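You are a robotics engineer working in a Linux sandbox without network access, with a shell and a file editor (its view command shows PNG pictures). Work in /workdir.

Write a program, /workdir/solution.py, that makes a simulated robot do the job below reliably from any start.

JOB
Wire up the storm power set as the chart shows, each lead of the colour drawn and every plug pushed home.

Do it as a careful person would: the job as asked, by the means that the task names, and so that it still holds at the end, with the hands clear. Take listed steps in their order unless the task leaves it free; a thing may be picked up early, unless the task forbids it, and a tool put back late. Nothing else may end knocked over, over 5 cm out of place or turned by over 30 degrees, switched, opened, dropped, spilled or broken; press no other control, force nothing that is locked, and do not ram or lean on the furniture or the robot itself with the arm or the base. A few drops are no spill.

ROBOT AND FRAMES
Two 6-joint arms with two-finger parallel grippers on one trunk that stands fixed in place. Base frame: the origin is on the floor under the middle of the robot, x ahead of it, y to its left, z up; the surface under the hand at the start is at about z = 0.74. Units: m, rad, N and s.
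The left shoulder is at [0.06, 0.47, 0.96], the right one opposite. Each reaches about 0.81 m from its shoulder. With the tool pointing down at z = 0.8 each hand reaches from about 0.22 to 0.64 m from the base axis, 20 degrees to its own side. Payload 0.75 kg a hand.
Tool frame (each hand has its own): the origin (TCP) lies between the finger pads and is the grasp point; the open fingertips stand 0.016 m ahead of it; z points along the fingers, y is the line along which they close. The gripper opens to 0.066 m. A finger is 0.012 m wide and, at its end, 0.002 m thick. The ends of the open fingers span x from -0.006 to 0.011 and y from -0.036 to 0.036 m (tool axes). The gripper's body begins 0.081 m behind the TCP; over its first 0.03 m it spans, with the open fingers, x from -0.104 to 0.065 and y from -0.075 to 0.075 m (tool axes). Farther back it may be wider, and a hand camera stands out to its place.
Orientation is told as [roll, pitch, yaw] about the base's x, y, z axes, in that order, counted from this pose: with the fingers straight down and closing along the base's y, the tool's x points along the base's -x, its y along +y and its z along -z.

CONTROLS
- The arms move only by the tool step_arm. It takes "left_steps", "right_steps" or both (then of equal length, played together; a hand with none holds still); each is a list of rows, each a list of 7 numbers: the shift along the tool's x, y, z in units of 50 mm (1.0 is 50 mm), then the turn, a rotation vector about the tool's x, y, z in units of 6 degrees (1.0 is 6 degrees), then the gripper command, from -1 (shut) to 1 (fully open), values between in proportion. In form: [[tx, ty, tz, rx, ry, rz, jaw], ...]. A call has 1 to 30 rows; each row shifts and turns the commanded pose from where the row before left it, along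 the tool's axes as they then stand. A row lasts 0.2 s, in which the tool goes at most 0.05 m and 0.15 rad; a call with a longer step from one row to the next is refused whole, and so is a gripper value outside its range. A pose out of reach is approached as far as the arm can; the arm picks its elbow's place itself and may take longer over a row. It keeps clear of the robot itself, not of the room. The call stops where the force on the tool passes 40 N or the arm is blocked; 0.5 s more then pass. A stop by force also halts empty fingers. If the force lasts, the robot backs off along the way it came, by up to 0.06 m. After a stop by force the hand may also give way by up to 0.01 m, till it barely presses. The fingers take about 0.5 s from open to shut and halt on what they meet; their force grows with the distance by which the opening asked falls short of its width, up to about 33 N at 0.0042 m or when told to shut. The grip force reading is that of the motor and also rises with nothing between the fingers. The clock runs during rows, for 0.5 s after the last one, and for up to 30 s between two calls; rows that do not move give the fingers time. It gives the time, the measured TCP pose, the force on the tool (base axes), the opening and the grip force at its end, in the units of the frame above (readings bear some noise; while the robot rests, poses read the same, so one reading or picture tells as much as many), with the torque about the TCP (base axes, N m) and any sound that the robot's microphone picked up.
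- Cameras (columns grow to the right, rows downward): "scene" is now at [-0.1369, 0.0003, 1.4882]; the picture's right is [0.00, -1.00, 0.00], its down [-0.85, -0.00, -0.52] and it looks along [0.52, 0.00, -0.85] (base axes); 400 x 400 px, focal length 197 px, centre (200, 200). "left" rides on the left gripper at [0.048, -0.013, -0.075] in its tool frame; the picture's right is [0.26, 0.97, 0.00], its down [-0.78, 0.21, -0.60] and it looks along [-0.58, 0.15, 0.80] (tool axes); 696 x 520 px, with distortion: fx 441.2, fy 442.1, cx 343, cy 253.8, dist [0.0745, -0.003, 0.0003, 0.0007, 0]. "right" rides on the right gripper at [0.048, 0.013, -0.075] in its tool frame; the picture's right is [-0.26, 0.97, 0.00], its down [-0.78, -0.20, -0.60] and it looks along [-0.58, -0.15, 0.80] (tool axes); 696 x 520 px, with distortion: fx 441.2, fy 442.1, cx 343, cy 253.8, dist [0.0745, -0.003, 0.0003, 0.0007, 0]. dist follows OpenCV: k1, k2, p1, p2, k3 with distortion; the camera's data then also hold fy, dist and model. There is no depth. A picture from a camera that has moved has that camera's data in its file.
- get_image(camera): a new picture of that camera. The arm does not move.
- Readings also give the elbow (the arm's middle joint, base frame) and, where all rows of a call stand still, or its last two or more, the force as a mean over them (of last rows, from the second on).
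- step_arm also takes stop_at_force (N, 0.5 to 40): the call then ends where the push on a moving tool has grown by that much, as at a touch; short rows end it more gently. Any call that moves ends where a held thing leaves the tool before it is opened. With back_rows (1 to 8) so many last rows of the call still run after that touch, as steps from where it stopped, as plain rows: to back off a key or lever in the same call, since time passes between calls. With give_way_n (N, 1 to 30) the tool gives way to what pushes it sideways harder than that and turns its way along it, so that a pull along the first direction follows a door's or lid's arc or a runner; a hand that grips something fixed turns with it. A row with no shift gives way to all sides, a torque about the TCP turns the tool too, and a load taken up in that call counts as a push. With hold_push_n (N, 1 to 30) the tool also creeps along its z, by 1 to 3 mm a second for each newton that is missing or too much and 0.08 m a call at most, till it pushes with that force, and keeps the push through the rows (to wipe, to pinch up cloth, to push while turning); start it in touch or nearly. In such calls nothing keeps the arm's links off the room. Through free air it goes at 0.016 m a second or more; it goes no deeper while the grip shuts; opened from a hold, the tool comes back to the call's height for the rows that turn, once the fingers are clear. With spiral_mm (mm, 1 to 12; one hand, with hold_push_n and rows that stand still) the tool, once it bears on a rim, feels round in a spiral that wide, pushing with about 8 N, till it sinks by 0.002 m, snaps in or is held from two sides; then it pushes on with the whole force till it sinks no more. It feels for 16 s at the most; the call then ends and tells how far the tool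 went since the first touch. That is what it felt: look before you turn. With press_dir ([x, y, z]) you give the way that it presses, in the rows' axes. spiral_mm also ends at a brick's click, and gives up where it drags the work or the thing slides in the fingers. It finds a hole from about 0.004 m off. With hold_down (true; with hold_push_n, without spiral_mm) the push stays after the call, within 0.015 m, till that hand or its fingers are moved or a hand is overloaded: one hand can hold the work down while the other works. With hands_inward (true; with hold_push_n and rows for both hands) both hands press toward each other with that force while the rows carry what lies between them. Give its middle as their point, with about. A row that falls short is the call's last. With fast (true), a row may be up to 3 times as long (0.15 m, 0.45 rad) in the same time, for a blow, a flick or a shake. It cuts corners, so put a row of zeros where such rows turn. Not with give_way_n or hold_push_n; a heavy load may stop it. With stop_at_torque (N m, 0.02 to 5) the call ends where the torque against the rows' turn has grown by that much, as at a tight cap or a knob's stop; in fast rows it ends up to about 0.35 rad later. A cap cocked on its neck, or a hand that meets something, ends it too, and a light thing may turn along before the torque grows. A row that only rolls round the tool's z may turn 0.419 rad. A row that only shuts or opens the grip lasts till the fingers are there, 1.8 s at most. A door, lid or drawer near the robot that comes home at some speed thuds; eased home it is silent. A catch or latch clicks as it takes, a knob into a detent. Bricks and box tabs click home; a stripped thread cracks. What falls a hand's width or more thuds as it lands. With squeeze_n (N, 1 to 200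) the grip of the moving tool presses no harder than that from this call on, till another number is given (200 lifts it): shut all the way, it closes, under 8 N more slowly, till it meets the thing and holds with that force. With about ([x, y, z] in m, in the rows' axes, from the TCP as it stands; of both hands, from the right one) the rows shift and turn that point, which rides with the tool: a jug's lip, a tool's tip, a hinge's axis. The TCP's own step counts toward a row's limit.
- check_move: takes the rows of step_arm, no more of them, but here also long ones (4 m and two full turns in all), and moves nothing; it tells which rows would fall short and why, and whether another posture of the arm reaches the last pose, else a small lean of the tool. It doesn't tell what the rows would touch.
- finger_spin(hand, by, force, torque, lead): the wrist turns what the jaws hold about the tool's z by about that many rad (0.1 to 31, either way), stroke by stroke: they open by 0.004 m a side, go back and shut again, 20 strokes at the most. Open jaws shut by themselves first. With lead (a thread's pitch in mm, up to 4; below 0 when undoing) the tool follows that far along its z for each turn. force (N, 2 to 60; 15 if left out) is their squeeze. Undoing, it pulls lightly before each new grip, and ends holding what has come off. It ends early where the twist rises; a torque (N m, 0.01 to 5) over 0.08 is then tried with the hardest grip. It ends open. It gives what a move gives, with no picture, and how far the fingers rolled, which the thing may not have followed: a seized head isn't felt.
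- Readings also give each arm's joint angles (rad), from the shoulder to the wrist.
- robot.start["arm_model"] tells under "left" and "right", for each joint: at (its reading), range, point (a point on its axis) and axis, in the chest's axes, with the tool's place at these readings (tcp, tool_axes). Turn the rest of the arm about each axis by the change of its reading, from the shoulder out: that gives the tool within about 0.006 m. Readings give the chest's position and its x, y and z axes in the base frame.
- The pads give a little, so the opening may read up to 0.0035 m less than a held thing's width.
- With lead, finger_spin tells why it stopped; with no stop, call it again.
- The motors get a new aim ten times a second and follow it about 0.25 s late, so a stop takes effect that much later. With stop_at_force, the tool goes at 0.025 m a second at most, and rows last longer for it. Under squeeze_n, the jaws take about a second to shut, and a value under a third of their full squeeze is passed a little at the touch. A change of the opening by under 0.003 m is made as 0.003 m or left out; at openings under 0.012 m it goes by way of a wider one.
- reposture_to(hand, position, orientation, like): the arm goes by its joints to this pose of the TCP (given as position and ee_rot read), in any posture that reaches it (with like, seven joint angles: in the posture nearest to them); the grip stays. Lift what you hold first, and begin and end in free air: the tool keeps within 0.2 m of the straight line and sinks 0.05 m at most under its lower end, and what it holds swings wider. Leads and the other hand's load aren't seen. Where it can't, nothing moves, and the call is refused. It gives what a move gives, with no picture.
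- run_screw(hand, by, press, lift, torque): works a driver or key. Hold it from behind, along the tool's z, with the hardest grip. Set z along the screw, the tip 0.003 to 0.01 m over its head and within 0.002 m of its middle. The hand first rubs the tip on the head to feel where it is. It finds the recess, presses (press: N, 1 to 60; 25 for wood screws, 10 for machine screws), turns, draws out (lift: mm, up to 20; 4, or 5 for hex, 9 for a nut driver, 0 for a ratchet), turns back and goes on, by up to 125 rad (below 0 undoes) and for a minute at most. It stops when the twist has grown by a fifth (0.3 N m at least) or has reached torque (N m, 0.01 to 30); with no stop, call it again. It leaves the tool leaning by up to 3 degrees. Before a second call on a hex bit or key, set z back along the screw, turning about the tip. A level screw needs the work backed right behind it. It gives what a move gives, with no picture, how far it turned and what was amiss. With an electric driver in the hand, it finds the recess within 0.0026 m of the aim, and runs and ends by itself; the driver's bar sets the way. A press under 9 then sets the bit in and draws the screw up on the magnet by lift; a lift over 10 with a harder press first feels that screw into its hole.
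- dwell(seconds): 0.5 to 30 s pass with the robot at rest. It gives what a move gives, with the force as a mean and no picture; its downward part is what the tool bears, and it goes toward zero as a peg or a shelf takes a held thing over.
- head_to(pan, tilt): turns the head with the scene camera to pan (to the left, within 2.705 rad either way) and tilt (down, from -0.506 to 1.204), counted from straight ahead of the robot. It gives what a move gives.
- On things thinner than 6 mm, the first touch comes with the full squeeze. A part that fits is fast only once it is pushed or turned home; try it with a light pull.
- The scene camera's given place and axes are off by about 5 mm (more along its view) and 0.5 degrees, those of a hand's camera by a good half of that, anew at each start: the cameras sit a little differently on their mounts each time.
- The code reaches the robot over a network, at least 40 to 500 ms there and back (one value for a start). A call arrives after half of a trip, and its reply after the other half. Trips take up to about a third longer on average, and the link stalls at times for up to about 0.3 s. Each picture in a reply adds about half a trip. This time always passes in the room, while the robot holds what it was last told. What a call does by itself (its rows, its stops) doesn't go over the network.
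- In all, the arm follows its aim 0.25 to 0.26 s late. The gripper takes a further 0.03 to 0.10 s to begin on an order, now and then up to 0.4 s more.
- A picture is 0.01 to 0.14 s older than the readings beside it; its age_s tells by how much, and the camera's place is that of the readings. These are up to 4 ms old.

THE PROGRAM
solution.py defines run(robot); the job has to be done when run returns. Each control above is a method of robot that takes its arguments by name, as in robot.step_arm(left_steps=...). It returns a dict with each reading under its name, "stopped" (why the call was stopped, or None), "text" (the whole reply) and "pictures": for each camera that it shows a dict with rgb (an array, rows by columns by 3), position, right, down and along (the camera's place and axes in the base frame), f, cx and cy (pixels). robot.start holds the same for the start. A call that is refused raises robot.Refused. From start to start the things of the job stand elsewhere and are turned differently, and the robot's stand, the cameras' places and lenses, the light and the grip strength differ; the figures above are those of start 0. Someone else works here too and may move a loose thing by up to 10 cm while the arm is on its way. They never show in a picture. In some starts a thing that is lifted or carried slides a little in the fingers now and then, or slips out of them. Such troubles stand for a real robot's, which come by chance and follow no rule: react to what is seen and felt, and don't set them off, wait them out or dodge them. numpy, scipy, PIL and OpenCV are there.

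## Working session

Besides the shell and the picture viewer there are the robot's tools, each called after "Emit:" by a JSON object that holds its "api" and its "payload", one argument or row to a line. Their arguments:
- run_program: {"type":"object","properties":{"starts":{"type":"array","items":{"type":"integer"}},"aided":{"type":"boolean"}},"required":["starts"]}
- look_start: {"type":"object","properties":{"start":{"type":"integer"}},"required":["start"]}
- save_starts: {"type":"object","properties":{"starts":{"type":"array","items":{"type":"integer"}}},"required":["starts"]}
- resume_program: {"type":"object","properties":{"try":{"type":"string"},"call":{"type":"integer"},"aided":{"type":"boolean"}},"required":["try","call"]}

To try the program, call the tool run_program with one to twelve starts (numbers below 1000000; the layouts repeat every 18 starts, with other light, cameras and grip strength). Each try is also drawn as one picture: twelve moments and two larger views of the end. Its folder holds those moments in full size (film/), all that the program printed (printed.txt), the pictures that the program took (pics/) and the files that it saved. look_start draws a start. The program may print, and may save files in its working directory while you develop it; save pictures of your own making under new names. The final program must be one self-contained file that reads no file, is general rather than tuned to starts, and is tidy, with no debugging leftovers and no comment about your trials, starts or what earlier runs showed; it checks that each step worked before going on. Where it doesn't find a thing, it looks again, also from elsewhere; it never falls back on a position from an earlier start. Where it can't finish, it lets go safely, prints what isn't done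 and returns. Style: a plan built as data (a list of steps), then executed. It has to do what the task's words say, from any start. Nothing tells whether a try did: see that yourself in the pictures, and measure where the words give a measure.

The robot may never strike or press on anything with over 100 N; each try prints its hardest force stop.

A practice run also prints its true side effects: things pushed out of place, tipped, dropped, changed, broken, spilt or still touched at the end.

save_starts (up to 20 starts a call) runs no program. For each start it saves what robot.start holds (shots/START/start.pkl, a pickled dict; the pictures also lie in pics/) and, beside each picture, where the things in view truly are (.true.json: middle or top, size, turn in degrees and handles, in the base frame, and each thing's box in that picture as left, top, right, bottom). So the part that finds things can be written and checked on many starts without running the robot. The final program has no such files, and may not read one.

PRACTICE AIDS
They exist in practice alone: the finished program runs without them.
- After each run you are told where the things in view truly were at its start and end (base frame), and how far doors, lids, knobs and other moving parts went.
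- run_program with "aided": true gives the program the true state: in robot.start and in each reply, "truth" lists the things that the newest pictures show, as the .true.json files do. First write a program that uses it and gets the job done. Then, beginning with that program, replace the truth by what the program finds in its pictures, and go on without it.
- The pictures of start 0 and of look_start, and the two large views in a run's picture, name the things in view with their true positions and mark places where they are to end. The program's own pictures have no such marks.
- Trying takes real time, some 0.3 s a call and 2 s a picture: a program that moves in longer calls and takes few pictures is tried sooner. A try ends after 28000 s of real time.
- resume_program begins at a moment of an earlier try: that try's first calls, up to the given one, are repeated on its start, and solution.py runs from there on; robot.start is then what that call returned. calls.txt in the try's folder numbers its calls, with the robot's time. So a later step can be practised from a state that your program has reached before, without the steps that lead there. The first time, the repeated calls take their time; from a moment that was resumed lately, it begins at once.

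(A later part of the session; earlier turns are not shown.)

```bash
cd /workdir; cat src/h_fetch.py src/i_insert.py
```

```text
# ---------------------------------------------------------------- finding, picking up and laying down

class Finder(Planner):
    """Keeps track of the loose plugs, and of the places where taking one has failed."""

    def __init__(self, robot):
        super().__init__(robot)
        self.loose, self.traces = [], {lead: [] for lead in LEADS}
        self.failures, self.at_work = [], np.zeros(3)

    def open_ends(self, lead):
        return [name for name in lead.ends if name not in self.plugged]

    def socket_for(self, lead, kind, wish):
        """The lead's open socket that takes this kind of plug; the wished one if that does."""
        names = [name for name in self.open_ends(lead) if SOCKETS[name].kind == kind]
        return names[0] if names and wish not in names else wish

    def owner(self, plug):
        """The lead of the plug's colour whose device, or a known place of which, is nearest."""
        def distance(lead):
            return norm(np.array([self.cal.socket(lead.ends[1])[:3, 3]] + self.traces[lead]) - middle(plug), axis=1).min()

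        return min((lead for lead in LEADS if lead.colour == plug.colour),
                   key=lambda lead: (not self.open_ends(lead), distance(lead)))

    def failures_at(self, plug):
        return sum(norm(point - middle(plug)) < 0.02 for point in self.failures)

    def merit(self, plug):
        return plug.score - 0.07 * self.failures_at(plug)

    def plugs_of(self, lead):
        own = [plug for plug in self.loose if plug.colour == lead.colour and self.owner(plug) == lead]
        return sorted(own, key=self.merit, reverse=True)[:len(self.open_ends(lead))]

    def remember(self, plugs):
        """Add the plugs to the known ones, keeping the better of two sightings of the same."""
        for plug in plugs:
            same = [p for p in self.loose if p.colour == plug.colour and norm(middle(p) - middle(plug)) < 0.02]
            if all(p.score < plug.score for p in same):
                self.forget(plug.colour, middle(plug), 0.02)
                self.loose.append(plug)
            if plug.score > 0.75:
                self.traces[self.owner(plug)].append(middle(plug))

    def forget(self, colour, centre, reach):
        self.loose = [p for p in self.loose if p.colour != colour or norm(middle(p) - centre) > reach]

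    def overview(self, hand, y, colours, turn=0.0):
        """Look down on the table near y along the row, and note the plugs of these colours."""
        for x, height in ((-0.27, 0.19), (-0.22, 0.19), (-0.17, 0.17), (-0.2, 0.13)):
            goal = self.cal.row() @ tool_pose([x, y, height - SOCKET_HEIGHT], -0.05, turn)
            if self.joints(hand, goal) is not None and self.clearance(goal, hand.FULL) > 0.02:
                hand.opening = hand.FULL
                self.travel(self.use(hand.name), goal)
                view = self.look(hand)
                self.sight_sockets(view, set(SOCKETS) - self.plugged, 0.015)
                for colour in colours:
                    found = find_plugs(view, colour, self.table_grid())
                    note("found", colour=colour, plugs=[tuple(p) for p in found])  #D
                    self.remember(found)
                return

    def survey(self, name):
        hand = self.hands[name]
        for y in (-0.06, 0.11, 0.28, 0.45):
            self.overview(hand, y * hand.side, KINDS_OF)

    def search(self, lead):
        """Look for a loose plug of the lead, from near its last known place outward."""
        last = self.in_row((self.traces[lead] or [self.cal.socket(lead.ends[1])[:3, 3]])[-1])[1]
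        for turn in (0, 0.7, -0.7):
            for away in (0, 0.15, -0.15, 0.3, -0.3):
                y = np.clip(last + away, -0.5, 0.5)
                self.overview(self.hands["left" if y + self.cal.row()[1, 3] > 0 else "right"], y, [lead.colour], turn)
                say("search", lead.ends, turn, away, ["%.2f" % self.merit(p) for p in self.plugs_of(lead)])  #D
                if any(self.merit(plug) > (0.62 if turn == 0 else 0.5) for plug in self.plugs_of(lead)):
                    return
        if not self.plugs_of(lead):
            raise Trouble(f"no loose {lead.colour} plug in sight")

    def cover(self, lead, plug):
        """How far the plug lies inside the bow that the lead makes once it is plugged in."""
        x, y, _ = self.in_row(middle(plug))
        a, b = (SOCKETS[name].y for name in lead.ends)
        return np.clip(1.2 - np.hypot(x / (0.29 - 0.45 * abs(a - b)), (2 * y - a - b) / (abs(a - b) + 0.06)), 0, 0.4)

    def lead_order(self):
        """The order in which the finished leads come to lie least on the plugs of the others."""
        plugs = {lead: self.plugs_of(lead) for lead in LEADS}
        covers = {(a, b): sum(self.cover(a, plug) for plug in plugs[b]) for a, b in permutations(LEADS, 2)}
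        return min(permutations(LEADS), key=lambda order: sum(covers[pair] for pair in combinations(order, 2)))


class Fetcher(Finder):
    """Gets a loose plug into a hand, or back onto the table."""

    def choose(self, lead):
        """The lead's plug to go on with, and its socket. Unless that is much harder, the plug nearer the
        devices goes first and to the outer socket, so that the lead doesn't cross itself."""
        if not any(self.merit(plug) > 0.6 for plug in self.plugs_of(lead)):
            self.search(lead)
        plugs, names = self.plugs_of(lead), self.open_ends(lead)[::-1]
        plugs = [plug for plug in plugs if plug.score > plugs[0].score - 0.2]
        plugs.sort(key=lambda plug: (plug.kind != "usb", -self.in_row(middle(plug))[0]))
        holds = {name: self.holds(name) for name in names}

        def rated(order):
            pairs = [(plug, self.socket_for(lead, plug.kind, name)) for plug, name in zip(plugs, order)]
            return [(min(self.direct_grasp(plug.T, SOCKETS[name].kind, holds[name], 4)[0], 4), plug, name)
                    for plug, name in pairs]

        straight, crossed = rated(names), rated(names[::-1])
        pairs = crossed if sum(o[0] for o in crossed) + 1.5 < sum(o[0] for o in straight) else straight
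        say("choose", [("%.2f %.1f" % (p.score, c), p.kind, (self.in_row(middle(p))[:2] * 1e3).round(), n) for c, p, n in pairs])  #D
        return min(pairs, key=lambda option: self.failures_at(option[1]))[1:]

    def places_for(self, lead, plug, name=None):
        """Free places for laying the plug down, with their costs, the best first. If a socket is named,
        places from which the plug can be taken for that one, even if its lead swings it aside."""
        others = np.reshape([middle(p) for p in self.loose if norm(middle(p) - middle(plug)) > 0.012], (-1, 3))
        ties = [self.cal.socket(end)[:3, 3] for end in lead.ends if end in self.plugged]
        options = []
        for place in grid([-0.11, -0.15, -0.19], np.arange(-0.44, 0.45, 0.04), [HALF_HEIGHT - SOCKET_HEIGHT]).reshape(-1, 3):
            point = carry(self.cal.row(), place)
            if all(norm(point - tie) < LEAD_SPAN for tie in ties):
                cost = 60 * max(0.06 - norm(others - point, axis=1).min(initial=1), 0) + 4 * norm(point - middle(plug))
                options += [(cost + 0.5 * abs(turn), lying_at(point, heading(plug.T) + turn))
                            for turn in (0, 0.5, -0.5, 1, -1, 1.7, -1.7, 2.5, -2.5)]
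        options.sort(key=lambda option: option[0])
        if name is None:
            return options[:200]
        holds = self.holds(name)
        grasps = {hand: Grasp(hand, tilt, 0, 0) for cost, hand, tilt in holds[::-1] if cost < holds[0][0] + 1.5}.values()
        swings = [np.eye(4)] + [pose([0.025, 0, 0], turned(yaw=yaw)) for yaw in (0.6, -0.6)]
        rated, best = [], np.inf
        for cost, T in options:
            for weight, swing in zip((2, 0.4, 0.4), swings):
                if cost < best + 1.2:
                    cost += weight * min([self.grasp_cost(grasp, T @ swing, plug.kind) for grasp in grasps] + [3])
            if cost < best + 1.2:
                best = min(best, cost)
                rated.append((cost, T))
        return sorted(((cost - best, T) for cost, T in rated), key=lambda option: option[0])[:40]

    def grasp_for(self, lead, plug, name):
        """A grasp that serves to plug the plug in, or, if that is too awkward, to lay it down better."""
        holds = self.holds(name)
        if not holds:
            raise Trouble(f"no hand reaches {name}")
        cost, grasp = self.direct_grasp(plug.T, plug.kind, holds)
        detour = holds[0][0] + RELAY_COST[plug.kind]
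        if cost > detour:
            more, relay = self.relay_grasp(plug.T, plug.kind, self.places_for(lead, plug, name))
            say("direct %.2f relay %.2f" % (cost, detour + more))  #D
            grasp = relay if detour + more < cost else grasp
        if grasp is None:
            raise Trouble(f"the {plug.colour} plug lies out of reach")
        return grasp

    def close_in(self, lead, plug, name, felt):
        """Bring a hand over the plug and measure it from there. Gives the grasp, the plug and its socket."""
        grasp = None
        for _ in range(5):
            plug = plug._replace(kind=SOCKETS[name].kind)
            self.at_work = middle(plug)
            grasp = grasp or self.grasp_for(lead, plug, name)
            hand = self.use(grasp.hand.name)
            hand.opening = hand.FULL
            self.travel(hand, lying_flat(plug.T) @ grip_pose(*grasp[1:]) @ HOVER)
            found = find_plugs(self.look(hand), plug.colour, self.table_grid(middle(plug), 0.1), [plug])
            note("found", colour=plug.colour, plugs=[tuple(p) for p in found], wanted=tuple(plug))  #D
            self.forget(plug.colour, middle(plug), 0.03)
            self.remember(found)
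            found = [p for p in found if self.owner(p) == lead]
            if not found:
                raise Trouble(f"the {plug.colour} plug isn't where it was")
            seen = min(found, key=lambda p: norm(middle(p) - middle(plug)) - 0.1 * p.score)
            moved, turn = norm(middle(seen) - middle(plug)), abs(wrap(heading(seen.T) - heading(plug.T)))
            socket = name if felt and moved < 0.03 else self.socket_for(lead, seen.kind, name)
            say("near", hand.name, np.round(grasp[1:], 2), seen.kind, "%.2f moved %.0f turn %.2f" % (seen.score, moved * 1e3, turn), self.in_row(middle(seen)) * 1e3, np.degrees(heading(seen.T)).round())  #D
            if socket == name and moved < 0.015 and turn < 0.25 and self.grasp_cost(grasp, seen.T, plug.kind) < np.inf:
                return grasp, seen._replace(kind=plug.kind), name
            grasp, plug, name = None, seen, socket
        raise Trouble(f"the {plug.colour} plug doesn't keep its place")

    def on_table(self, T):
        """The pose of a plug that lies flat at the place of T."""
        return shifted(lying_flat(T), [0, 0, self.cal.table() + HALF_HEIGHT - carry(T, BODY_MIDDLE)[2]])

    def lower(self, hand, goal):
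        """Come down on a pose along the fingers; the first stages teach the joints' lag."""
        for back, learn in ((0.036, 0.8), (0.025, 0.6), (0.017, 0.5), (0, 0)):
            self.shift(hand, goal @ pose([0, 0, -back]), learn)
            say("  lower", gap(self.tool(hand), goal @ pose([0, 0, -back]))[:3] * 1e3)  #D

    def pick(self, grasp, plug):
        """Grip the lying plug and lift it. Its width in the fingers tells its kind. Where that has failed
        before, the fingers come down closer to it and farther along it, to miss a lead in the way."""
        hand, width = grasp.hand, 2 * KINDS[plug.kind].half_width
        along, room = ((0, 0.016), (0, 0.009), (0.006, 0.009), (-0.006, 0.009))[self.failures_at(plug) % 4]
        hand.opening = width + room
        goal = self.on_table(plug.T) @ pose([along, 0, 0]) @ grip_pose(*grasp[1:])
        self.lower(hand, goal)
        say("down", gap(self.tool(hand), goal) * 1e3, hand.force)  #D
        hand.grip(0.009, squeeze_n=10)
        say("gentle %.1f" % (hand.width * 1e3), hand.reply[hand.name + "_finger_force"])  #D
        hand.grip(hand.TIGHT, squeeze_n=200)
        kinds = [kind for kind in KINDS_OF[plug.colour] if -0.0027 < hand.width - 2 * KINDS[kind].half_width < 0.0003]
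        say("width %.1f" % (hand.width * 1e3), kinds, hand.reply[hand.name + "_finger_force"])  #D
        self.forget(plug.colour, middle(plug), 0.015)
        if not kinds:
            self.look(hand)  #D
            if hand.holds_plug():
                self.remember([plug])
            raise Trouble(f"the fingers didn't close on the {plug.colour} plug alone")
        hand.grasp = grasp._replace(turn=np.pi * round(grasp.turn / np.pi))
        hand.held = plug._replace(kind=kinds[0], T=inverse(pose([along, 0, 0]) @ grip_pose(grasp.tilt, 0, hand.grasp.turn)))
        self.shift(hand, goal @ HOVER)
        self.check_grip(hand)

    @staticmethod
    def check_grip(hand):
        if not hand.holds_plug():
            raise Trouble(f"the {hand.held.colour} plug slipped out of the fingers")

    def lay_down(self, hand, lead, name=None, tip=0.0):
        """Lay the held plug on the table: if a socket is named, so that it can be taken for that one.
        With tip, the hand leans so far that the plug rolls onto its next face."""
        plug, T = hand.held._replace(T=self.tool(hand) @ hand.held.T, score=0.8), None
        for wish, leans in ((name, [tip] if tip else (0, 0.2, -0.2)), (None, (0, 0.2, -0.2, 0.4, -0.4))):
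            if T is None:
                _, T, grasp = self.best_place(hand.grasp, plug.kind, self.places_for(lead, plug, wish), leans=leans)
        if T is None:
            raise Trouble(f"no place to lay the {lead.colour} plug down")
        say("lay down", self.in_row(carry(T, BODY_MIDDLE)) * 1e3, np.degrees(heading(T)).round(), grasp[1:])  #D
        goal, plug = T @ grip_pose(*grasp[1:]), plug._replace(T=T)
        self.travel(hand, goal @ HOVER)
        self.check_grip(hand)
        self.lower(hand, shifted(goal, [0, 0, 0.001]))
        self.let_go(hand)
        self.traces[lead].append(middle(plug))
        self.remember([plug])
        return plug

    def let_go(self, hand):
        """Open a little and draw the fingers back."""
        hand.grasp = hand.held = None
        hand.grip(max(hand.opening, hand.width + 0.013, 0.025))
        self.withdraw(hand)

    def withdraw(self, hand):
        """Move the tool back along its fingers or else upward, as far as the arm allows."""
        now = self.tool(hand)
        for goal in (now @ HOVER, shifted(now, [0, 0, 0.07]), shifted(now, [0.02, 0, 0.05]), now @ pose([0, 0, -0.04])):
            if self.joints(hand, goal) is not None:
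                return self.shift(hand, goal)


# ---------------------------------------------------------------- plugging in

HELD = [0.003, 0.003, 0.003, 0.02, 0.08, 0.02]

# The tip's way to the hole: depth, share of the miss that is learnt, whether to look; then the aims of the tries.
APPROACH = [(-0.042, 0.8, False), (-0.029, 0.6, True), (-0.017, 0.5, True), (-0.01, 0.4, False), (-0.004, 0.4, False)]
ASIDES = 0.001 * np.array([(0, 0.4), (0, 1.6), (-1.3, 0.4), (1.3, 0.4), (0, -0.8), (-1.2, 2), (1.2, 2), (0, 0.4)])


def tip_of(plug):
    return carry(plug.T, [KINDS[plug.kind].pin_length, 0, 0])


def fit_near(view, plug, starts, spread):
    """The best fit of a plug that is off the table, from several starting shifts."""
    steps, windows = (any_steps, (2, 1.5, 1, 0.7, 0.4)) if plug.colour == "white" else (colour_steps, (3, 2, 1.2, 0.7, 0.4))
    fits = [fit_plug(view, plug._replace(T=plug.T @ nudge(start)), spread, windows, steps) for start in starts]
    return max(fits, key=lambda fit: fit.score)


class Wirer(Fetcher):
    """Puts held plugs into their sockets."""

    def see_held(self, hand):
        """Measure how the plug sits in the fingers. Gives the picture, with the plug and fingers masked."""
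        view = self.look(hand)
        view.free[:] = 1
        guess = hand.held._replace(T=view.tool @ hand.held.T)
        fit = fit_near(view, guess, grid([-0.002, 0.002], [0], [-0.002, 0, 0.002], [0], [0], [0]).reshape(-1, 6), HELD)
        if fit.score < 0.65:
            starts = grid([-0.007, 0, 0.007], [0], [-0.004, 0, 0.004], [0], [-0.2, 0, 0.2], [0]).reshape(-1, 6)
            fit = max(fit, fit_near(view, guess, starts, HELD), key=lambda fit: fit.score)
        d = inverse(guess.T) @ fit.T  #D
        say("  held %.2f" % fit.score, (carry(d, [KINDS[fit.kind].pin_length, 0, 0]) - [KINDS[fit.kind].pin_length, 0, 0]) * 1e3, np.degrees(rotvec(d[:3, :3])), "w %.1f" % (hand.width * 1e3))  #D
        note("held", held=tuple(fit._replace(T=inverse(view.tool) @ fit.T)), guess=tuple(hand.held))  #D
        if fit.score > 0.45:
            fit = fit._replace(T=inverse(view.tool) @ fit.T)
            along = fit.T[:3, 0] * [1, 0, 1] / norm(fit.T[[0, 2], 0])
            across = np.array([0, np.sign(fit.T[1, 1]), 0])
            R = np.column_stack([along, across, cross(along, across)])
            hand.held = fit._replace(T=pose(tip_of(fit) - KINDS[fit.kind].pin_length * along, R))
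        for finger in fingers(FINGER, hand.width):
            view.hide(carry(view.tool, finger + [0, hand.held.T[1, 3], 0]), 3)
        for part in PARTS[hand.held[:2]]:
            view.hide(carry(view.tool @ hand.held.T, part), 4)
        return view

    def see_socket(self, view, name, guess):
        """The socket's pose, with its place as this picture shows it, where it does."""
        fit = fit_socket(view, SOCKETS[name], guess, [0.003] * 3 + [0.01] * 2)
        if fit: say("  socket %.2f" % fit[2], gap(fit[0], guess)[:3] * 1e3, np.sqrt(np.diag(fit[1])[:3]) * 1e3)  #D
        return pose(fit[0][:3, 3], guess[:3, :3]) if fit and fit[2] > 0.8 else guess

    def tool_at(self, hand, socket, depth):
        """Tool pose at which the held plug's tip is that deep in the socket."""
        return socket @ pose([depth - KINDS[hand.held.kind].pin_length, 0, 0]) @ inverse(hand.held.T)

    def tip_in(self, hand, socket):
        return carry(inverse(socket) @ self.tool(hand), tip_of(hand.held))

    def line_up(self, hand, name, roll, aside, stages):
        """Bring the tip before the hole in ever shorter steps that all go forward, since such steps
        stop most exactly. Gives the socket's pose, set aside by that much and rolled as the plug is."""
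        socket, offset = self.cal.socket(name), pose([0, *aside], turned(roll))
        for depth, learn, look in stages:
            self.shift(hand, self.tool_at(hand, socket @ offset, depth), learn)
            self.check_grip(hand)
            if look:
                socket = self.see_socket(self.see_held(hand), name, socket)
            say("  at", depth * 1e3, self.tip_in(hand, socket) * 1e3, hand.force)  #D
        note("lined", name=name, socket=socket, held=tuple(hand.held), roll=roll, aside=aside, tip=self.tip_in(hand, socket))  #D
        return socket @ offset

    def push(self, hand, socket, depth, force):
        """Aim the tip at that depth and push along the hole with that force besides. Gives the depth reached."""
        q = self.cal.joints(hand.name, self.tool_at(hand, socket, depth))
        hand.press(q, force * socket[:3, 0], self.tool(hand)[:3, :3] @ tip_of(hand.held))
        say("  push", force, self.tip_in(hand, socket) * 1e3, np.degrees(rotvec((inverse(socket) @ self.tool(hand) @ hand.held.T)[:3, :3])), hand.force, hand.snapped)  #D
        note("push", depth=depth, force=force, tip=self.tip_in(hand, socket), f=hand.force)  #D
        return self.tip_in(hand, socket)[0]

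    def feel_in(self, hand, socket):
        """Ease the tip into the hole as far as the catch, so lightly that a miss doesn't turn the plug in the fingers."""
        catch, depth, force = KINDS[hand.held.kind].pin_length - 0.0055, self.tip_in(hand, socket)[0], 2
        while depth < catch and force < (9 if depth < 0.003 else 15):
            last, depth = depth, self.push(hand, socket, depth + (0.0015 if depth < 0.003 else 0.004), force)
            force += 3 * (depth < last + 0.001)
        return depth >= catch

    def push_home(self, hand, socket):
        """Push the plug along the hole, ever harder, until it snaps in."""
        for force in (10, 17, 23, 28, 32, 36, 40, 44):
            if hand.snapped or force > 30 and norm(hand.force) > 33:
                break
            self.push(hand, socket, KINDS[hand.held.kind].pin_length - 0.003, force)
        if not hand.snapped: self.look(hand); note("pushed", socket=socket, held=tuple(hand.held), snapped=hand.snapped)  #D

    def leave(self, hand, name, socket):
        """Take the push off a plug that is home, and let go of it."""
        self.plugged.add(name)
        home = self.tool_at(hand, socket, KINDS[hand.held.kind].pin_length)
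        hand.grasp = hand.held = None
        hand.ease(self.cal.joints(hand.name, home))
        self.let_go(hand)
        say("  seated", name, self.seated(self.look(hand), name)); note("after", name=name)  #D

    def insert(self, hand, name, roll):
        """Come down before the socket, clear of the leads beside it, and plug in; on a miss aim a little aside."""
        self.travel(hand, shifted(self.tool_at(hand, self.cal.socket(name) @ pose(R=turned(roll)), -0.055), [0, 0, 0.04]))
        stages = APPROACH
        for aside in ASIDES:
            socket, hand.snapped, stages = self.line_up(hand, name, roll, aside, stages), False, APPROACH[2:]
            say("  enter", self.tip_in(hand, socket) * 1e3, aside)  #D
            if self.feel_in(hand, socket):
                self.push_home(hand, socket)
            if hand.snapped:
                return self.leave(hand, name, socket)
            say("  MISSED", name)  #D
            self.shift(hand, self.tool_at(hand, socket, -0.028), 0)
        raise Trouble(f"the plug doesn't go into {name}")

    def seated(self, view, name):
        view.free[:] = 1
        for finger in fingers(FINGER, view.width):
            view.hide(carry(view.tool, finger), 3)
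        plug = Plug(SOCKETS[name].colour, SOCKETS[name].kind, self.cal.socket(name), 0)
        fit = fit_near(view, plug, [[0, 0, 0, 0, 0, yaw] for yaw in (0, 0.25, -0.25)], [0.003, 0.002, 0.002, 0.3, 0.05, 0.05])
        return "%.2f" % fit.score, (inverse(plug.T) @ fit.T)[:3, 3] * 1e3, np.degrees(rotvec((inverse(plug.T) @ fit.T)[:3, :3])).round()

    def plug_in(self, lead):
        """Put one more plug of the lead into its socket, if need be by way of a better place on the table."""
        plug, name = self.choose(lead)
        for relays in range(4):
            say("=====", name)  #D
            grasp, plug, name = self.close_in(lead, plug, name, felt=relays > 0)
            hand = grasp.hand
            self.pick(grasp, plug)
            name = self.socket_for(lead, hand.held.kind, name)
            on_side = hand.held.kind != SOCKETS[name].kind
            if hand.grasp.turn == 0 and grasp.tilt > 0.1 and not on_side:
                self.see_held(hand)
                cost, roll = self.best_roll(hand, hand.held.T, name)
                say("  for", name, "cost %.2f roll %.2f" % (cost, roll))  #D
                if cost < 2.5:
                    return self.insert(hand, name, roll)
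            plug = self.lay_down(hand, lead, name, tip=on_side * 0.75 * (-1) ** relays)
        raise Trouble(f"no grasp of the {lead.colour} plug serves for {name}")

    def set_aside(self, hand, lead):
        """Lay a plug that is still in the hand on the table, backing away from the sockets first."""
        if hand.held is not None:
            self.traces[lead].append(carry(self.tool(hand), middle(hand.held)))
            if hand.holds_plug():
                depth = self.in_row(carry(self.tool(hand), tip_of(hand.held)))[0]
                if depth > -0.03:
                    self.shift(hand, shifted(self.tool(hand), -(depth + 0.04) * self.cal.row()[:3, 0]), 0)
                self.lay_down(hand, lead)

    def recover(self, lead):
        """After a mishap: get both hands empty and into free air."""
        for hand in self.hands.values():
            for _ in range(2):
                with suppress(Trouble):
                    self.set_aside(hand, lead)
            with suppress(Trouble):
                if hand.opening < hand.FULL and self.tool(hand)[2, 3] < self.cal.table() + 0.07 or hand.opening == hand.TIGHT:
                    self.let_go(hand)
            with suppress(Trouble):
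                if hand.adrift:
                    self.park(hand)

    def connect(self, lead):
        """Plug in the open ends of the lead, trying anew after each mishap."""
        for _ in range(10):
            try:
                while self.open_ends(lead):
                    self.plug_in(lead)
                return
            except Trouble as trouble:
                say("TROUBLE", trouble)  #D
                reason = trouble
                self.failures.append(self.at_work)
                self.recover(lead)
        raise reason

    def inspect(self, name):
        hand = self.use(name)
        hand.opening = hand.FULL
        for y in (0.385, 0.215, 0.06):
            goal = self.viewpoint(hand, y * hand.side, 0.19, 0.9)
            if goal is not None:
                self.travel(hand, goal)
                view = self.look(hand)
                note("inspect")  #D
                for name in SOCKETS:  #D
                    if abs(SOCKETS[name].y - y * hand.side) < 0.05: say("inspect", name, self.seated(view, name))  #D
```

```bash
cd /workdir; cat src/z_plan.py src/g_grasp.py src/f_cell.py; cat dev/tap.py
```

```text
# ---------------------------------------------------------------- the plan

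SETTING_UP = [("find_devices",), ("calibrate", "left"), ("survey", "left"), ("calibrate", "right"), ("survey", "right")]
FINISHING = [("inspect", "right"), ("inspect", "left"), ("use", "right")]


def execute(wirer, plan):
    for action, *arguments in plan:
        say("#####", action, arguments, max(h.reply["clock"] for h in wirer.hands.values()))  #D
        try:
            getattr(wirer, action)(*arguments)
        except Trouble as trouble:
            say("FAILED", trouble)  #D
            print(f"{action}: {trouble}")


def run(robot):
    robot = Tap(robot)  #D
    wirer = Wirer(robot)
    execute(wirer, SETTING_UP)
    execute(wirer, [("connect", lead) for lead in wirer.lead_order()] + FINISHING)
    print("missing:", set(SOCKETS) - wirer.plugged)
# ---------------------------------------------------------------- choosing a grasp

# The hand's tilt toward the pin, its lean sideways and its turn from the pin's heading.
Grasp = namedtuple("Grasp", "hand tilt lean turn")
TILTS = (0.35, 0.43, 0.27, 0.5, 0.2, 0.57, 0.12, 0.64)
HOVER = pose([0, 0, -0.08])
RELAY_COST = {"banana": 2.0, "barrel": 2.0, "usb": 3.0}


def grip_pose(tilt, lean=0.0, turn=0.0, width=2 * HALF_HEIGHT):
    """Pose of the tool in the axes of a lying plug, with the fingertips just over the table."""
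    T = tool_pose(BODY_MIDDLE - [0.001, 0, 0], tilt, turn, lean)
    tips = grid([-0.006, 0.006], [-width / 2, width / 2], [0.016]).reshape(-1, 3) @ T[:3, :3].T
    return T @ pose([0, 0, (HALF_HEIGHT - 0.0005 + tips[:, 2].min()) / -T[2, 2]])


def opening_for(kind):
    return 2 * KINDS[kind].half_width + 0.016


def lying_at(point, yaw):
    return pose(point, turned(yaw=yaw)) @ pose(-BODY_MIDDLE)


def lying_flat(T):
    return lying_at(carry(T, BODY_MIDDLE), heading(T))


def cheapest(*options):
    return min(options, key=lambda option: option[0])


class Planner(Cell):
    """Which hand is to hold a plug in which way. Options are rated by a cost; inf if impossible."""

    def strain(self, hand, poses, width, but=None):
        """Cost of the tool's poses near the limits of the arm and near the devices."""
        cost = 0.0
        for T in poses:
            q = self.joints(hand, T)
            if q is None:
                return np.inf
            cost = max(cost, 2 * max(0.6 - q[2], 0) + 3 * max(0.3 - q[4], 0))
        room = min(self.clearance(T, width, but) for T in poses)
        return cost + 100 * max(0.009 - room, 0) if room > 0.003 else np.inf

    def grasp_cost(self, grasp, T, kind):
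        tool = lying_flat(T) @ grip_pose(*grasp[1:])
        askew = 2 * abs(grasp.lean) + 4 * grasp.lean ** 2 + 2.5 * abs(np.sin(grasp.turn))
        return askew + self.strain(grasp.hand, [tool, tool @ HOVER], opening_for(kind))

    def best_roll(self, hand, held, name):
        """Cost and roll about the pin with which a plug, held so in the tool's axes, best goes in."""
        kind, best = SOCKETS[name].kind, (np.inf, 0.0)
        for roll in (0,) if kind == "usb" else (0, 0.15, -0.15, 0.3, -0.3, 0.45, -0.45, 0.6, -0.6):
            if 1.5 * abs(roll) < best[0]:
                poses = [self.cal.socket(name) @ pose(place, turned(roll)) @ inverse(held)
                         for place in ([0, 0, 0], [-0.055, 0, 0], [-0.065, 0, 0.04])]
                cost = 1.5 * abs(roll) + self.strain(hand, poses, 2 * KINDS[kind].half_width + 0.008, name)
                best = cheapest(best, (cost, roll))
        return best

    def holds(self, name):
        """The hands and tilts with which the socket can be served, with their costs."""
        options = [(2 * abs(tilt - TILTS[0]) + self.best_roll(hand, inverse(grip_pose(tilt)), name)[0], hand, tilt)
                   for hand in self.hands.values() for tilt in TILTS]
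        return sorted((option for option in options if option[0] < np.inf), key=lambda option: option[0])

    def best_lean(self, hand, tilt, turn, T, kind, limit=np.inf):
        """Cost and grasp, with the lean and the slight turn that suit a plug lying at T best."""
        best = limit, None
        for skew in (0, 0.3, -0.3):
            for lean in (0, 0.1, -0.1, 0.2, -0.2, 0.3, -0.3, 0.45, -0.45):
                if 2 * abs(lean) + 4 * lean ** 2 + 2.5 * abs(np.sin(skew)) < best[0]:
                    grasp = Grasp(hand, tilt, lean, turn + skew)
                    best = cheapest(best, (self.grasp_cost(grasp, T, kind), grasp))
        return best if best[1] else (np.inf, None)

    def direct_grasp(self, T, kind, holds, limit=np.inf):
        """Cost and grasp for a plug lying at T that serves to plug it in."""
        best = np.inf, None
        for cost, hand, tilt in holds:
            more, grasp = self.best_lean(hand, tilt, 0.0, T, kind, min(best[0], limit) - cost)
            best = cheapest(best, (cost + more, grasp))
        return best

    def best_place(self, grasp, kind, places, limit=np.inf, leans=(0, 0.2, -0.2)):
        """Cost, pose and grasp for laying a plug, held by the grasp, at one of the rated places."""
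        best = limit, None, None
        for cost, T in places:
            for lean in leans:
                if cost + 2 * abs(lean) + 4 * lean ** 2 < best[0]:
                    held = Grasp(grasp.hand, grasp.tilt, lean, np.pi * round(grasp.turn / np.pi))
                    best = cheapest(best, (cost + self.grasp_cost(held, T, kind), T, held))
        return best if best[2] else (np.inf, None, None)

    def relay_grasp(self, T, kind, places):
        """Cost and grasp for a plug lying at T that serves to lay it down at one of the places."""
        best = np.inf, None
        for turn in (0, np.pi):
            for tilt in (0.2, 0.0, 0.4, -0.2, 0.6):
                for hand in self.hands.values():
                    cost, grasp = self.best_lean(hand, tilt, turn, T, kind, best[0])
                    if grasp:
                        cost += 0.3 * abs(tilt - 0.2) + 0.1 * turn
                        best = cheapest(best, (cost + self.best_place(grasp, kind, places, best[0] - cost)[0], grasp))
        return best


# ---------------------------------------------------------------- the work place

def skin(box):
    """Points over the surface of a box."""
    spans = [np.linspace(a, b, int((b - a) / 0.014) + 2) for a, b in np.reshape(box, (3, 2))]
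    points = grid(*spans).reshape(-1, 3)
    return points[np.any((points == box[0::2]) | (points == box[1::2]), axis=1)]


HAND_SKIN = np.vstack([skin(np.array(box)) for box in HAND_BOXES])
FINGER_SKIN = np.linspace(FINGER[:4], FINGER[4:], 7).reshape(-1, 3)
PLUG_SKIN = skin(np.array([-0.038, 0.016, -0.007, 0.007, -0.007, 0.007]))


def plug_box(name):
    """Box round the plug in a socket, as in DEVICES."""
    return [-0.04, 0, SOCKETS[name].y - 0.008, SOCKETS[name].y + 0.008, HALF_HEIGHT]


def fingers(points, width):
    return [(points + [0, width / 2, 0]) * [1, side, 1] for side in (-1, 1)]


class Cell:
    """The two arms before the row of devices: looking, keeping clear and getting about."""

    def __init__(self, robot):
        self.robot = robot
        self.hands = {name: Hand(robot, name) for name in ("left", "right")}
        self.cal, self.greys, self.plugged = None, {}, set()

    def tool(self, hand):
        return self.cal.tool(hand.name, hand.q)

    def in_row(self, point):
        return carry(inverse(self.cal.row()), point)

    def joints(self, hand, T):
        """Joint readings for the tool pose T, if it lies well within the arm's range and off the robot's stand."""
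        q = self.cal.joints(hand.name, T)
        if q is None or hand.chain.margin(q) < 0.08 or q[4] < 0.12 or not 0.3 < q[2] < 2.5:
            return None
        read = hand.chain.forward(q)
        height = read[2, 3] - TABLE_Z
        stand = 0.244 + 0.081 * read[0, 2] + 0.017 * abs(read[0, 1]) - 0.14 * height - max(height - 0.08, 0)
        return q if read[0, 3] > stand else None

    def clearance(self, T, width, but=None, held=None):
        """Least distance of the gripper from the devices and the plugs in them (but for one), and of
        its body from the table. The fingers and a held plug, whose place is better known, are allowed more."""
        boxes = np.vstack([DEVICES] + [plug_box(name) for name in self.plugged - {but}])
        load = [] if held is None else [carry(held.T, PLUG_SKIN)]
        points = carry(inverse(self.cal.row()) @ T, np.vstack([HAND_SKIN] + fingers(FINGER_SKIN, width) + load))
        x, y, z = points.T[:, :, None]
        out = [np.maximum(boxes[:, 0] - x, x - boxes[:, 1]), np.maximum(boxes[:, 2] - y, y - boxes[:, 3]), z - boxes[:, 4]]
        apart = (norm(np.maximum(out, 0), axis=0) + np.minimum(np.max(out, 0), 0)).min(1)
        body = len(HAND_SKIN)
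        return min(apart[:body].min(), apart[body:].min() + 0.005, z[:body].min() + SOCKET_HEIGHT)

    def line(self, hand, goal, q=None):
        """Joint path along which the tool goes straight to the goal."""
        q = hand.q if q is None else q
        start, path = self.cal.tool(hand.name, q), []
        way = gap(goal, start)
        for part in np.linspace(0, 1, int(max(norm(way[:3]) / 0.025, norm(way[3:]) / 0.1)) + 2)[1:]:
            q = self.joints(hand, blend(start, goal, part))
            path += [] if q is None else [q]
        if q is None:
            raise Trouble(f"out of the {hand.name} arm's reach")
        return path

    def travel(self, hand, goal):
        """Take the tool to a pose in free air, by a way that keeps clear of the devices and over the leads."""
        end = self.joints(hand, goal)
        if end is None:
            raise Trouble(f"out of the {hand.name} arm's reach")
        start, width = self.tool(hand), max(hand.width, hand.opening)
        room = min(0.032, *(self.clearance(T, width, held=hand.held) for T in (start, goal))) - 0.002
        floor = min(start[2, 3], goal[2, 3], self.cal.table() + 0.09) - 0.006
        back, best = -self.cal.row()[:3, 0], None
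        for away, up in ((0, 0), (0.03, 0.02), (0.06, 0.03), (0, 0.07), (0.1, 0.05), (0.06, 0.12), (0.14, 0.12)):
            for ends in ([start], [goal], [start, goal]) if up else ([],):
                stops = [self.joints(hand, shifted(T, away * back + [0, 0, up])) for T in ends]
                path = [q for q in stops if q is not None] + [end]
                poses = [self.cal.tool(hand.name, q) for a, b in zip([hand.q] + path, path)
                         for q in np.linspace(a, b, int(np.abs(b - a).max() / 0.12) + 4)]
                spare = min(min(self.clearance(T, width, held=hand.held) - room, T[2, 3] - floor) for T in poses)
                if spare >= 0:
                    return hand.follow(path)
                if best is None or spare > best[0]:
                    best = spare, path
        if best[0] + max(room, 0.004) < 0:
            raise Trouble(f"no clear way for the {hand.name} arm")
        hand.follow(best[1])

    @staticmethod
    def rest_pose(hand):
        return tool_pose([0.27, 0.53 * hand.side, 0.99], yaw=0.2 * hand.side)

    def park(self, hand):
        if norm(self.tool(hand)[:3, 3] - self.rest_pose(hand)[:3, 3]) > 0.04:
            self.travel(hand, self.rest_pose(hand))
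        if hand.adrift:
            hand.anchor(hand.chain.solve(self.rest_pose(hand)))

    def shift(self, hand, goal, learn=0.5):
        """Take the tool straight to a pose nearby, gently."""
        hand.follow(self.line(hand, goal), 0.6, learn)

    def use(self, name):
        """The named hand, with the other one out of its way."""
        self.park(self.hands["right" if name == "left" else "left"])
        return self.hands[name]

    def look(self, hand):
        """A picture from the hand's camera, placed by the calibration, with the fingers masked."""
        view = View(self.robot.get_image(camera=hand.name)["pictures"][hand.name])
        view.hand, view.q, view.width = hand.name, hand.q, hand.width
        view.mount = inverse(hand.chain.forward(hand.q)) @ view.read
        self.place(view)
        for finger in fingers(FINGER, hand.width):
            view.hide(carry(view.tool, finger), 3)
        self.mark_table(view)
        note("look", view=view, x=self.cal.x.copy(), row=self.cal.first_row)  #D
        return view

    def place(self, view):
        view.tool = self.cal.tool(view.hand, view.q)
        view.T = self.cal.camera(view.hand, view.q, view.mount)

    def table_grid(self, centre=None, reach=0.0, step=0.001):
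        """Places before the devices at a lying plug's height: all of them, or those round a centre."""
        (x0, x1), (y0, y1) = TABLE_SPAN
        if centre is not None:
            x, y, _ = self.in_row(centre)
            x0, x1, y0, y1 = x - reach, x + reach, y - reach, y + reach
        places = grid(np.arange(x0, x1, step), np.arange(y0, y1, step), [HALF_HEIGHT - SOCKET_HEIGHT])
        return carry(self.cal.row(), places[:, :, 0])

    def mark_table(self, view):
        """Note which pixels the devices leave free, and the table's colour among them."""
        view.table = np.ones_like(view.free)
        for x0, x1, y0, y1, top in DEVICES:
            corners = grid([x0, x1], [y0, y1], [-SOCKET_HEIGHT, top]).reshape(-1, 3)
            view.table *= 1 - view.hull(carry(self.cal.row(), corners))
        for name in self.plugged:
            view.table *= 1 - view.hull(carry(self.cal.socket(name), PLUG_SKIN))
        pixels = view.project(self.table_grid(step=0.004)[25:-15])
        values = sample(view.rgb, pixels)[sample(view.free * view.table, pixels) > 0.99]
        if len(values) > 200:
            self.greys[view.hand] = np.percentile(values, 55, axis=0).clip(20).astype(np.float32)
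        view.grey = self.greys.get(view.hand, np.full(3, 140, np.float32))

    def sight_sockets(self, view, names, reach):
        """Measure those of the named sockets that the view shows, and calibrate on them."""
        found = {}
        for name in names:
            guess = self.cal.socket(name)
            if norm(guess[:3, 3] - view.T[:3, 3]) > 0.36 or not view.sees(guess[:3, 3]):
                continue
            guess, score = spot_socket(view, SOCKETS[name], guess, reach)
            if score > 0.7 and view.sees(carry(guess, grid([0], [-0.01, 0.01], [-0.01, 0.01]))).all():
                fit = fit_socket(view, SOCKETS[name], guess, [0.02] * 3 + [0.1] * 2)
                if fit and fit[2] > 0.9:
                    found[name] = fit[:2]
        if found:
            self.cal.add(view, found)
            self.place(view)
        note("sockets", found=found, x=self.cal.x.copy())  #D
        return found

    def facing(self, hand, point, distance, dip, yaw=0.0, roll=0.0):
        """Tool pose from which the camera sees the point between the fingers, looking down by dip."""
        ray = np.array([-0.64, 0, 0.77])
        R = tool_pose([0, 0, 0], np.pi / 2 - dip - np.arcsin(0.64), yaw + heading(self.cal.row()), roll)[:3, :3]
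        return pose(point - R @ (distance * ray + [0.048, 0, -0.075]), R)

    def find_devices(self):
        """Park both arms and find the row in the scene picture."""
        for hand in self.hands.values():
            rest = hand.chain.solve(self.rest_pose(hand))
            hand.anchor(rest)
            if hand.adrift:
                hand.follow([rest])
        for pan, tilt in ((0, 0.95), (0, 0.75), (0.3, 0.9), (-0.3, 0.9)):
            self.robot.head_to(pan=pan, tilt=tilt)
            row = find_row(View(self.robot.get_image(camera="scene")["pictures"]["scene"]))
            if row is not None:
                self.cal = Calibration({name: hand.chain for name, hand in self.hands.items()}, row)
                return
        raise Trouble("the charge controller is not in sight")

    def viewpoint(self, hand, y, distance, dip, yaw=0.0, roll=0.0, room=0.025):
        """A reachable pose like the one wished for, to look at the place y on the socket line."""
        point = carry(self.cal.row(), [0, y, 0])
        ahead = point - hand.chain.points[1]
        wish, easy = np.array([distance, dip, yaw, roll]), [distance + 0.04, 0.5, np.arctan2(ahead[1], ahead[0]), 0]
        for part in (0, 0.35, 0.7, 1):
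            goal = self.facing(hand, point, *(wish + part * (easy - wish)))
            if self.joints(hand, goal) is not None and self.clearance(goal, hand.FULL) > room:
                return goal
        return None

    def calibrate(self, name):
        """Look at the sockets from several sides, beginning with those that have no twin."""
        hand, known = self.use(name), False
        for y, distance, dip, yaw, roll in ((0.02, 0.26, 0.6, -0.3, 0), (0.215, 0.22, 0.55, 0.3, 0),
                                            (0.385, 0.19, 0.7, 0, 0.25), (0.06, 0.2, 0.65, -0.8, 0),
                                            (0.02, 0.19, 0.5, -0.1, -0.3)):
            side = hand.side
            goal = self.viewpoint(hand, y * side, distance, dip, yaw * side, roll * side, 0.025 if known else 0.06)
            if goal is not None:
                self.travel(hand, goal)
                view = self.look(hand)
                known = known or bool(self.sight_sockets(view, ["lamp", "LAMP", "FAN", "fan"], 0.06))
                if known:
                    self.sight_sockets(view, SOCKETS, 0.025)
        if not known:
            raise Trouble(f"the {name} camera doesn't find the sockets")


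import pickle as _pk, time as _tm
_N=[0]
def _put(o):
    with open('tap.pkl','ab') as f: _pk.dump(o,f)
def note(tag,**k):
    if 'view' in k: k['view']={a:b for a,b in vars(k['view']).items() if a not in('rgb','soft','free','table','likeness')}
    _put(dict(tag=tag,n=_N[0],**k))
def say(*a):
    with open('log.txt','a') as f: print('[%d]'%_N[0],*a,file=f)
np.set_printoptions(precision=2,suppress=True,linewidth=200)
CAP=[1000]
class TimeUp(Exception): pass
class Tap:
    clock=0
    def __init__(s,r):
        s.r=r; s.start=r.start; s.Refused=r.Refused; s.truth=r.start.get('truth'); note('start',reply={k:v for k,v in r.start.items() if k!='pictures'})
    def __getattr__(s,m):
        def f(**k):
            if s.clock>CAP[0]: raise TimeUp()
            try: r=getattr(s.r,m)(**k)
            except s.Refused as e: say('REFUSED',m,e); raise
            s.clock=r.get('clock',s.clock); _N[0]+=1; s.truth=r.get('truth',s.truth)
            note('call',m=m,k=k,reply={a:b for a,b in r.items() if a!='pictures'},cpu=_tm.process_time()); return r
        return f
```

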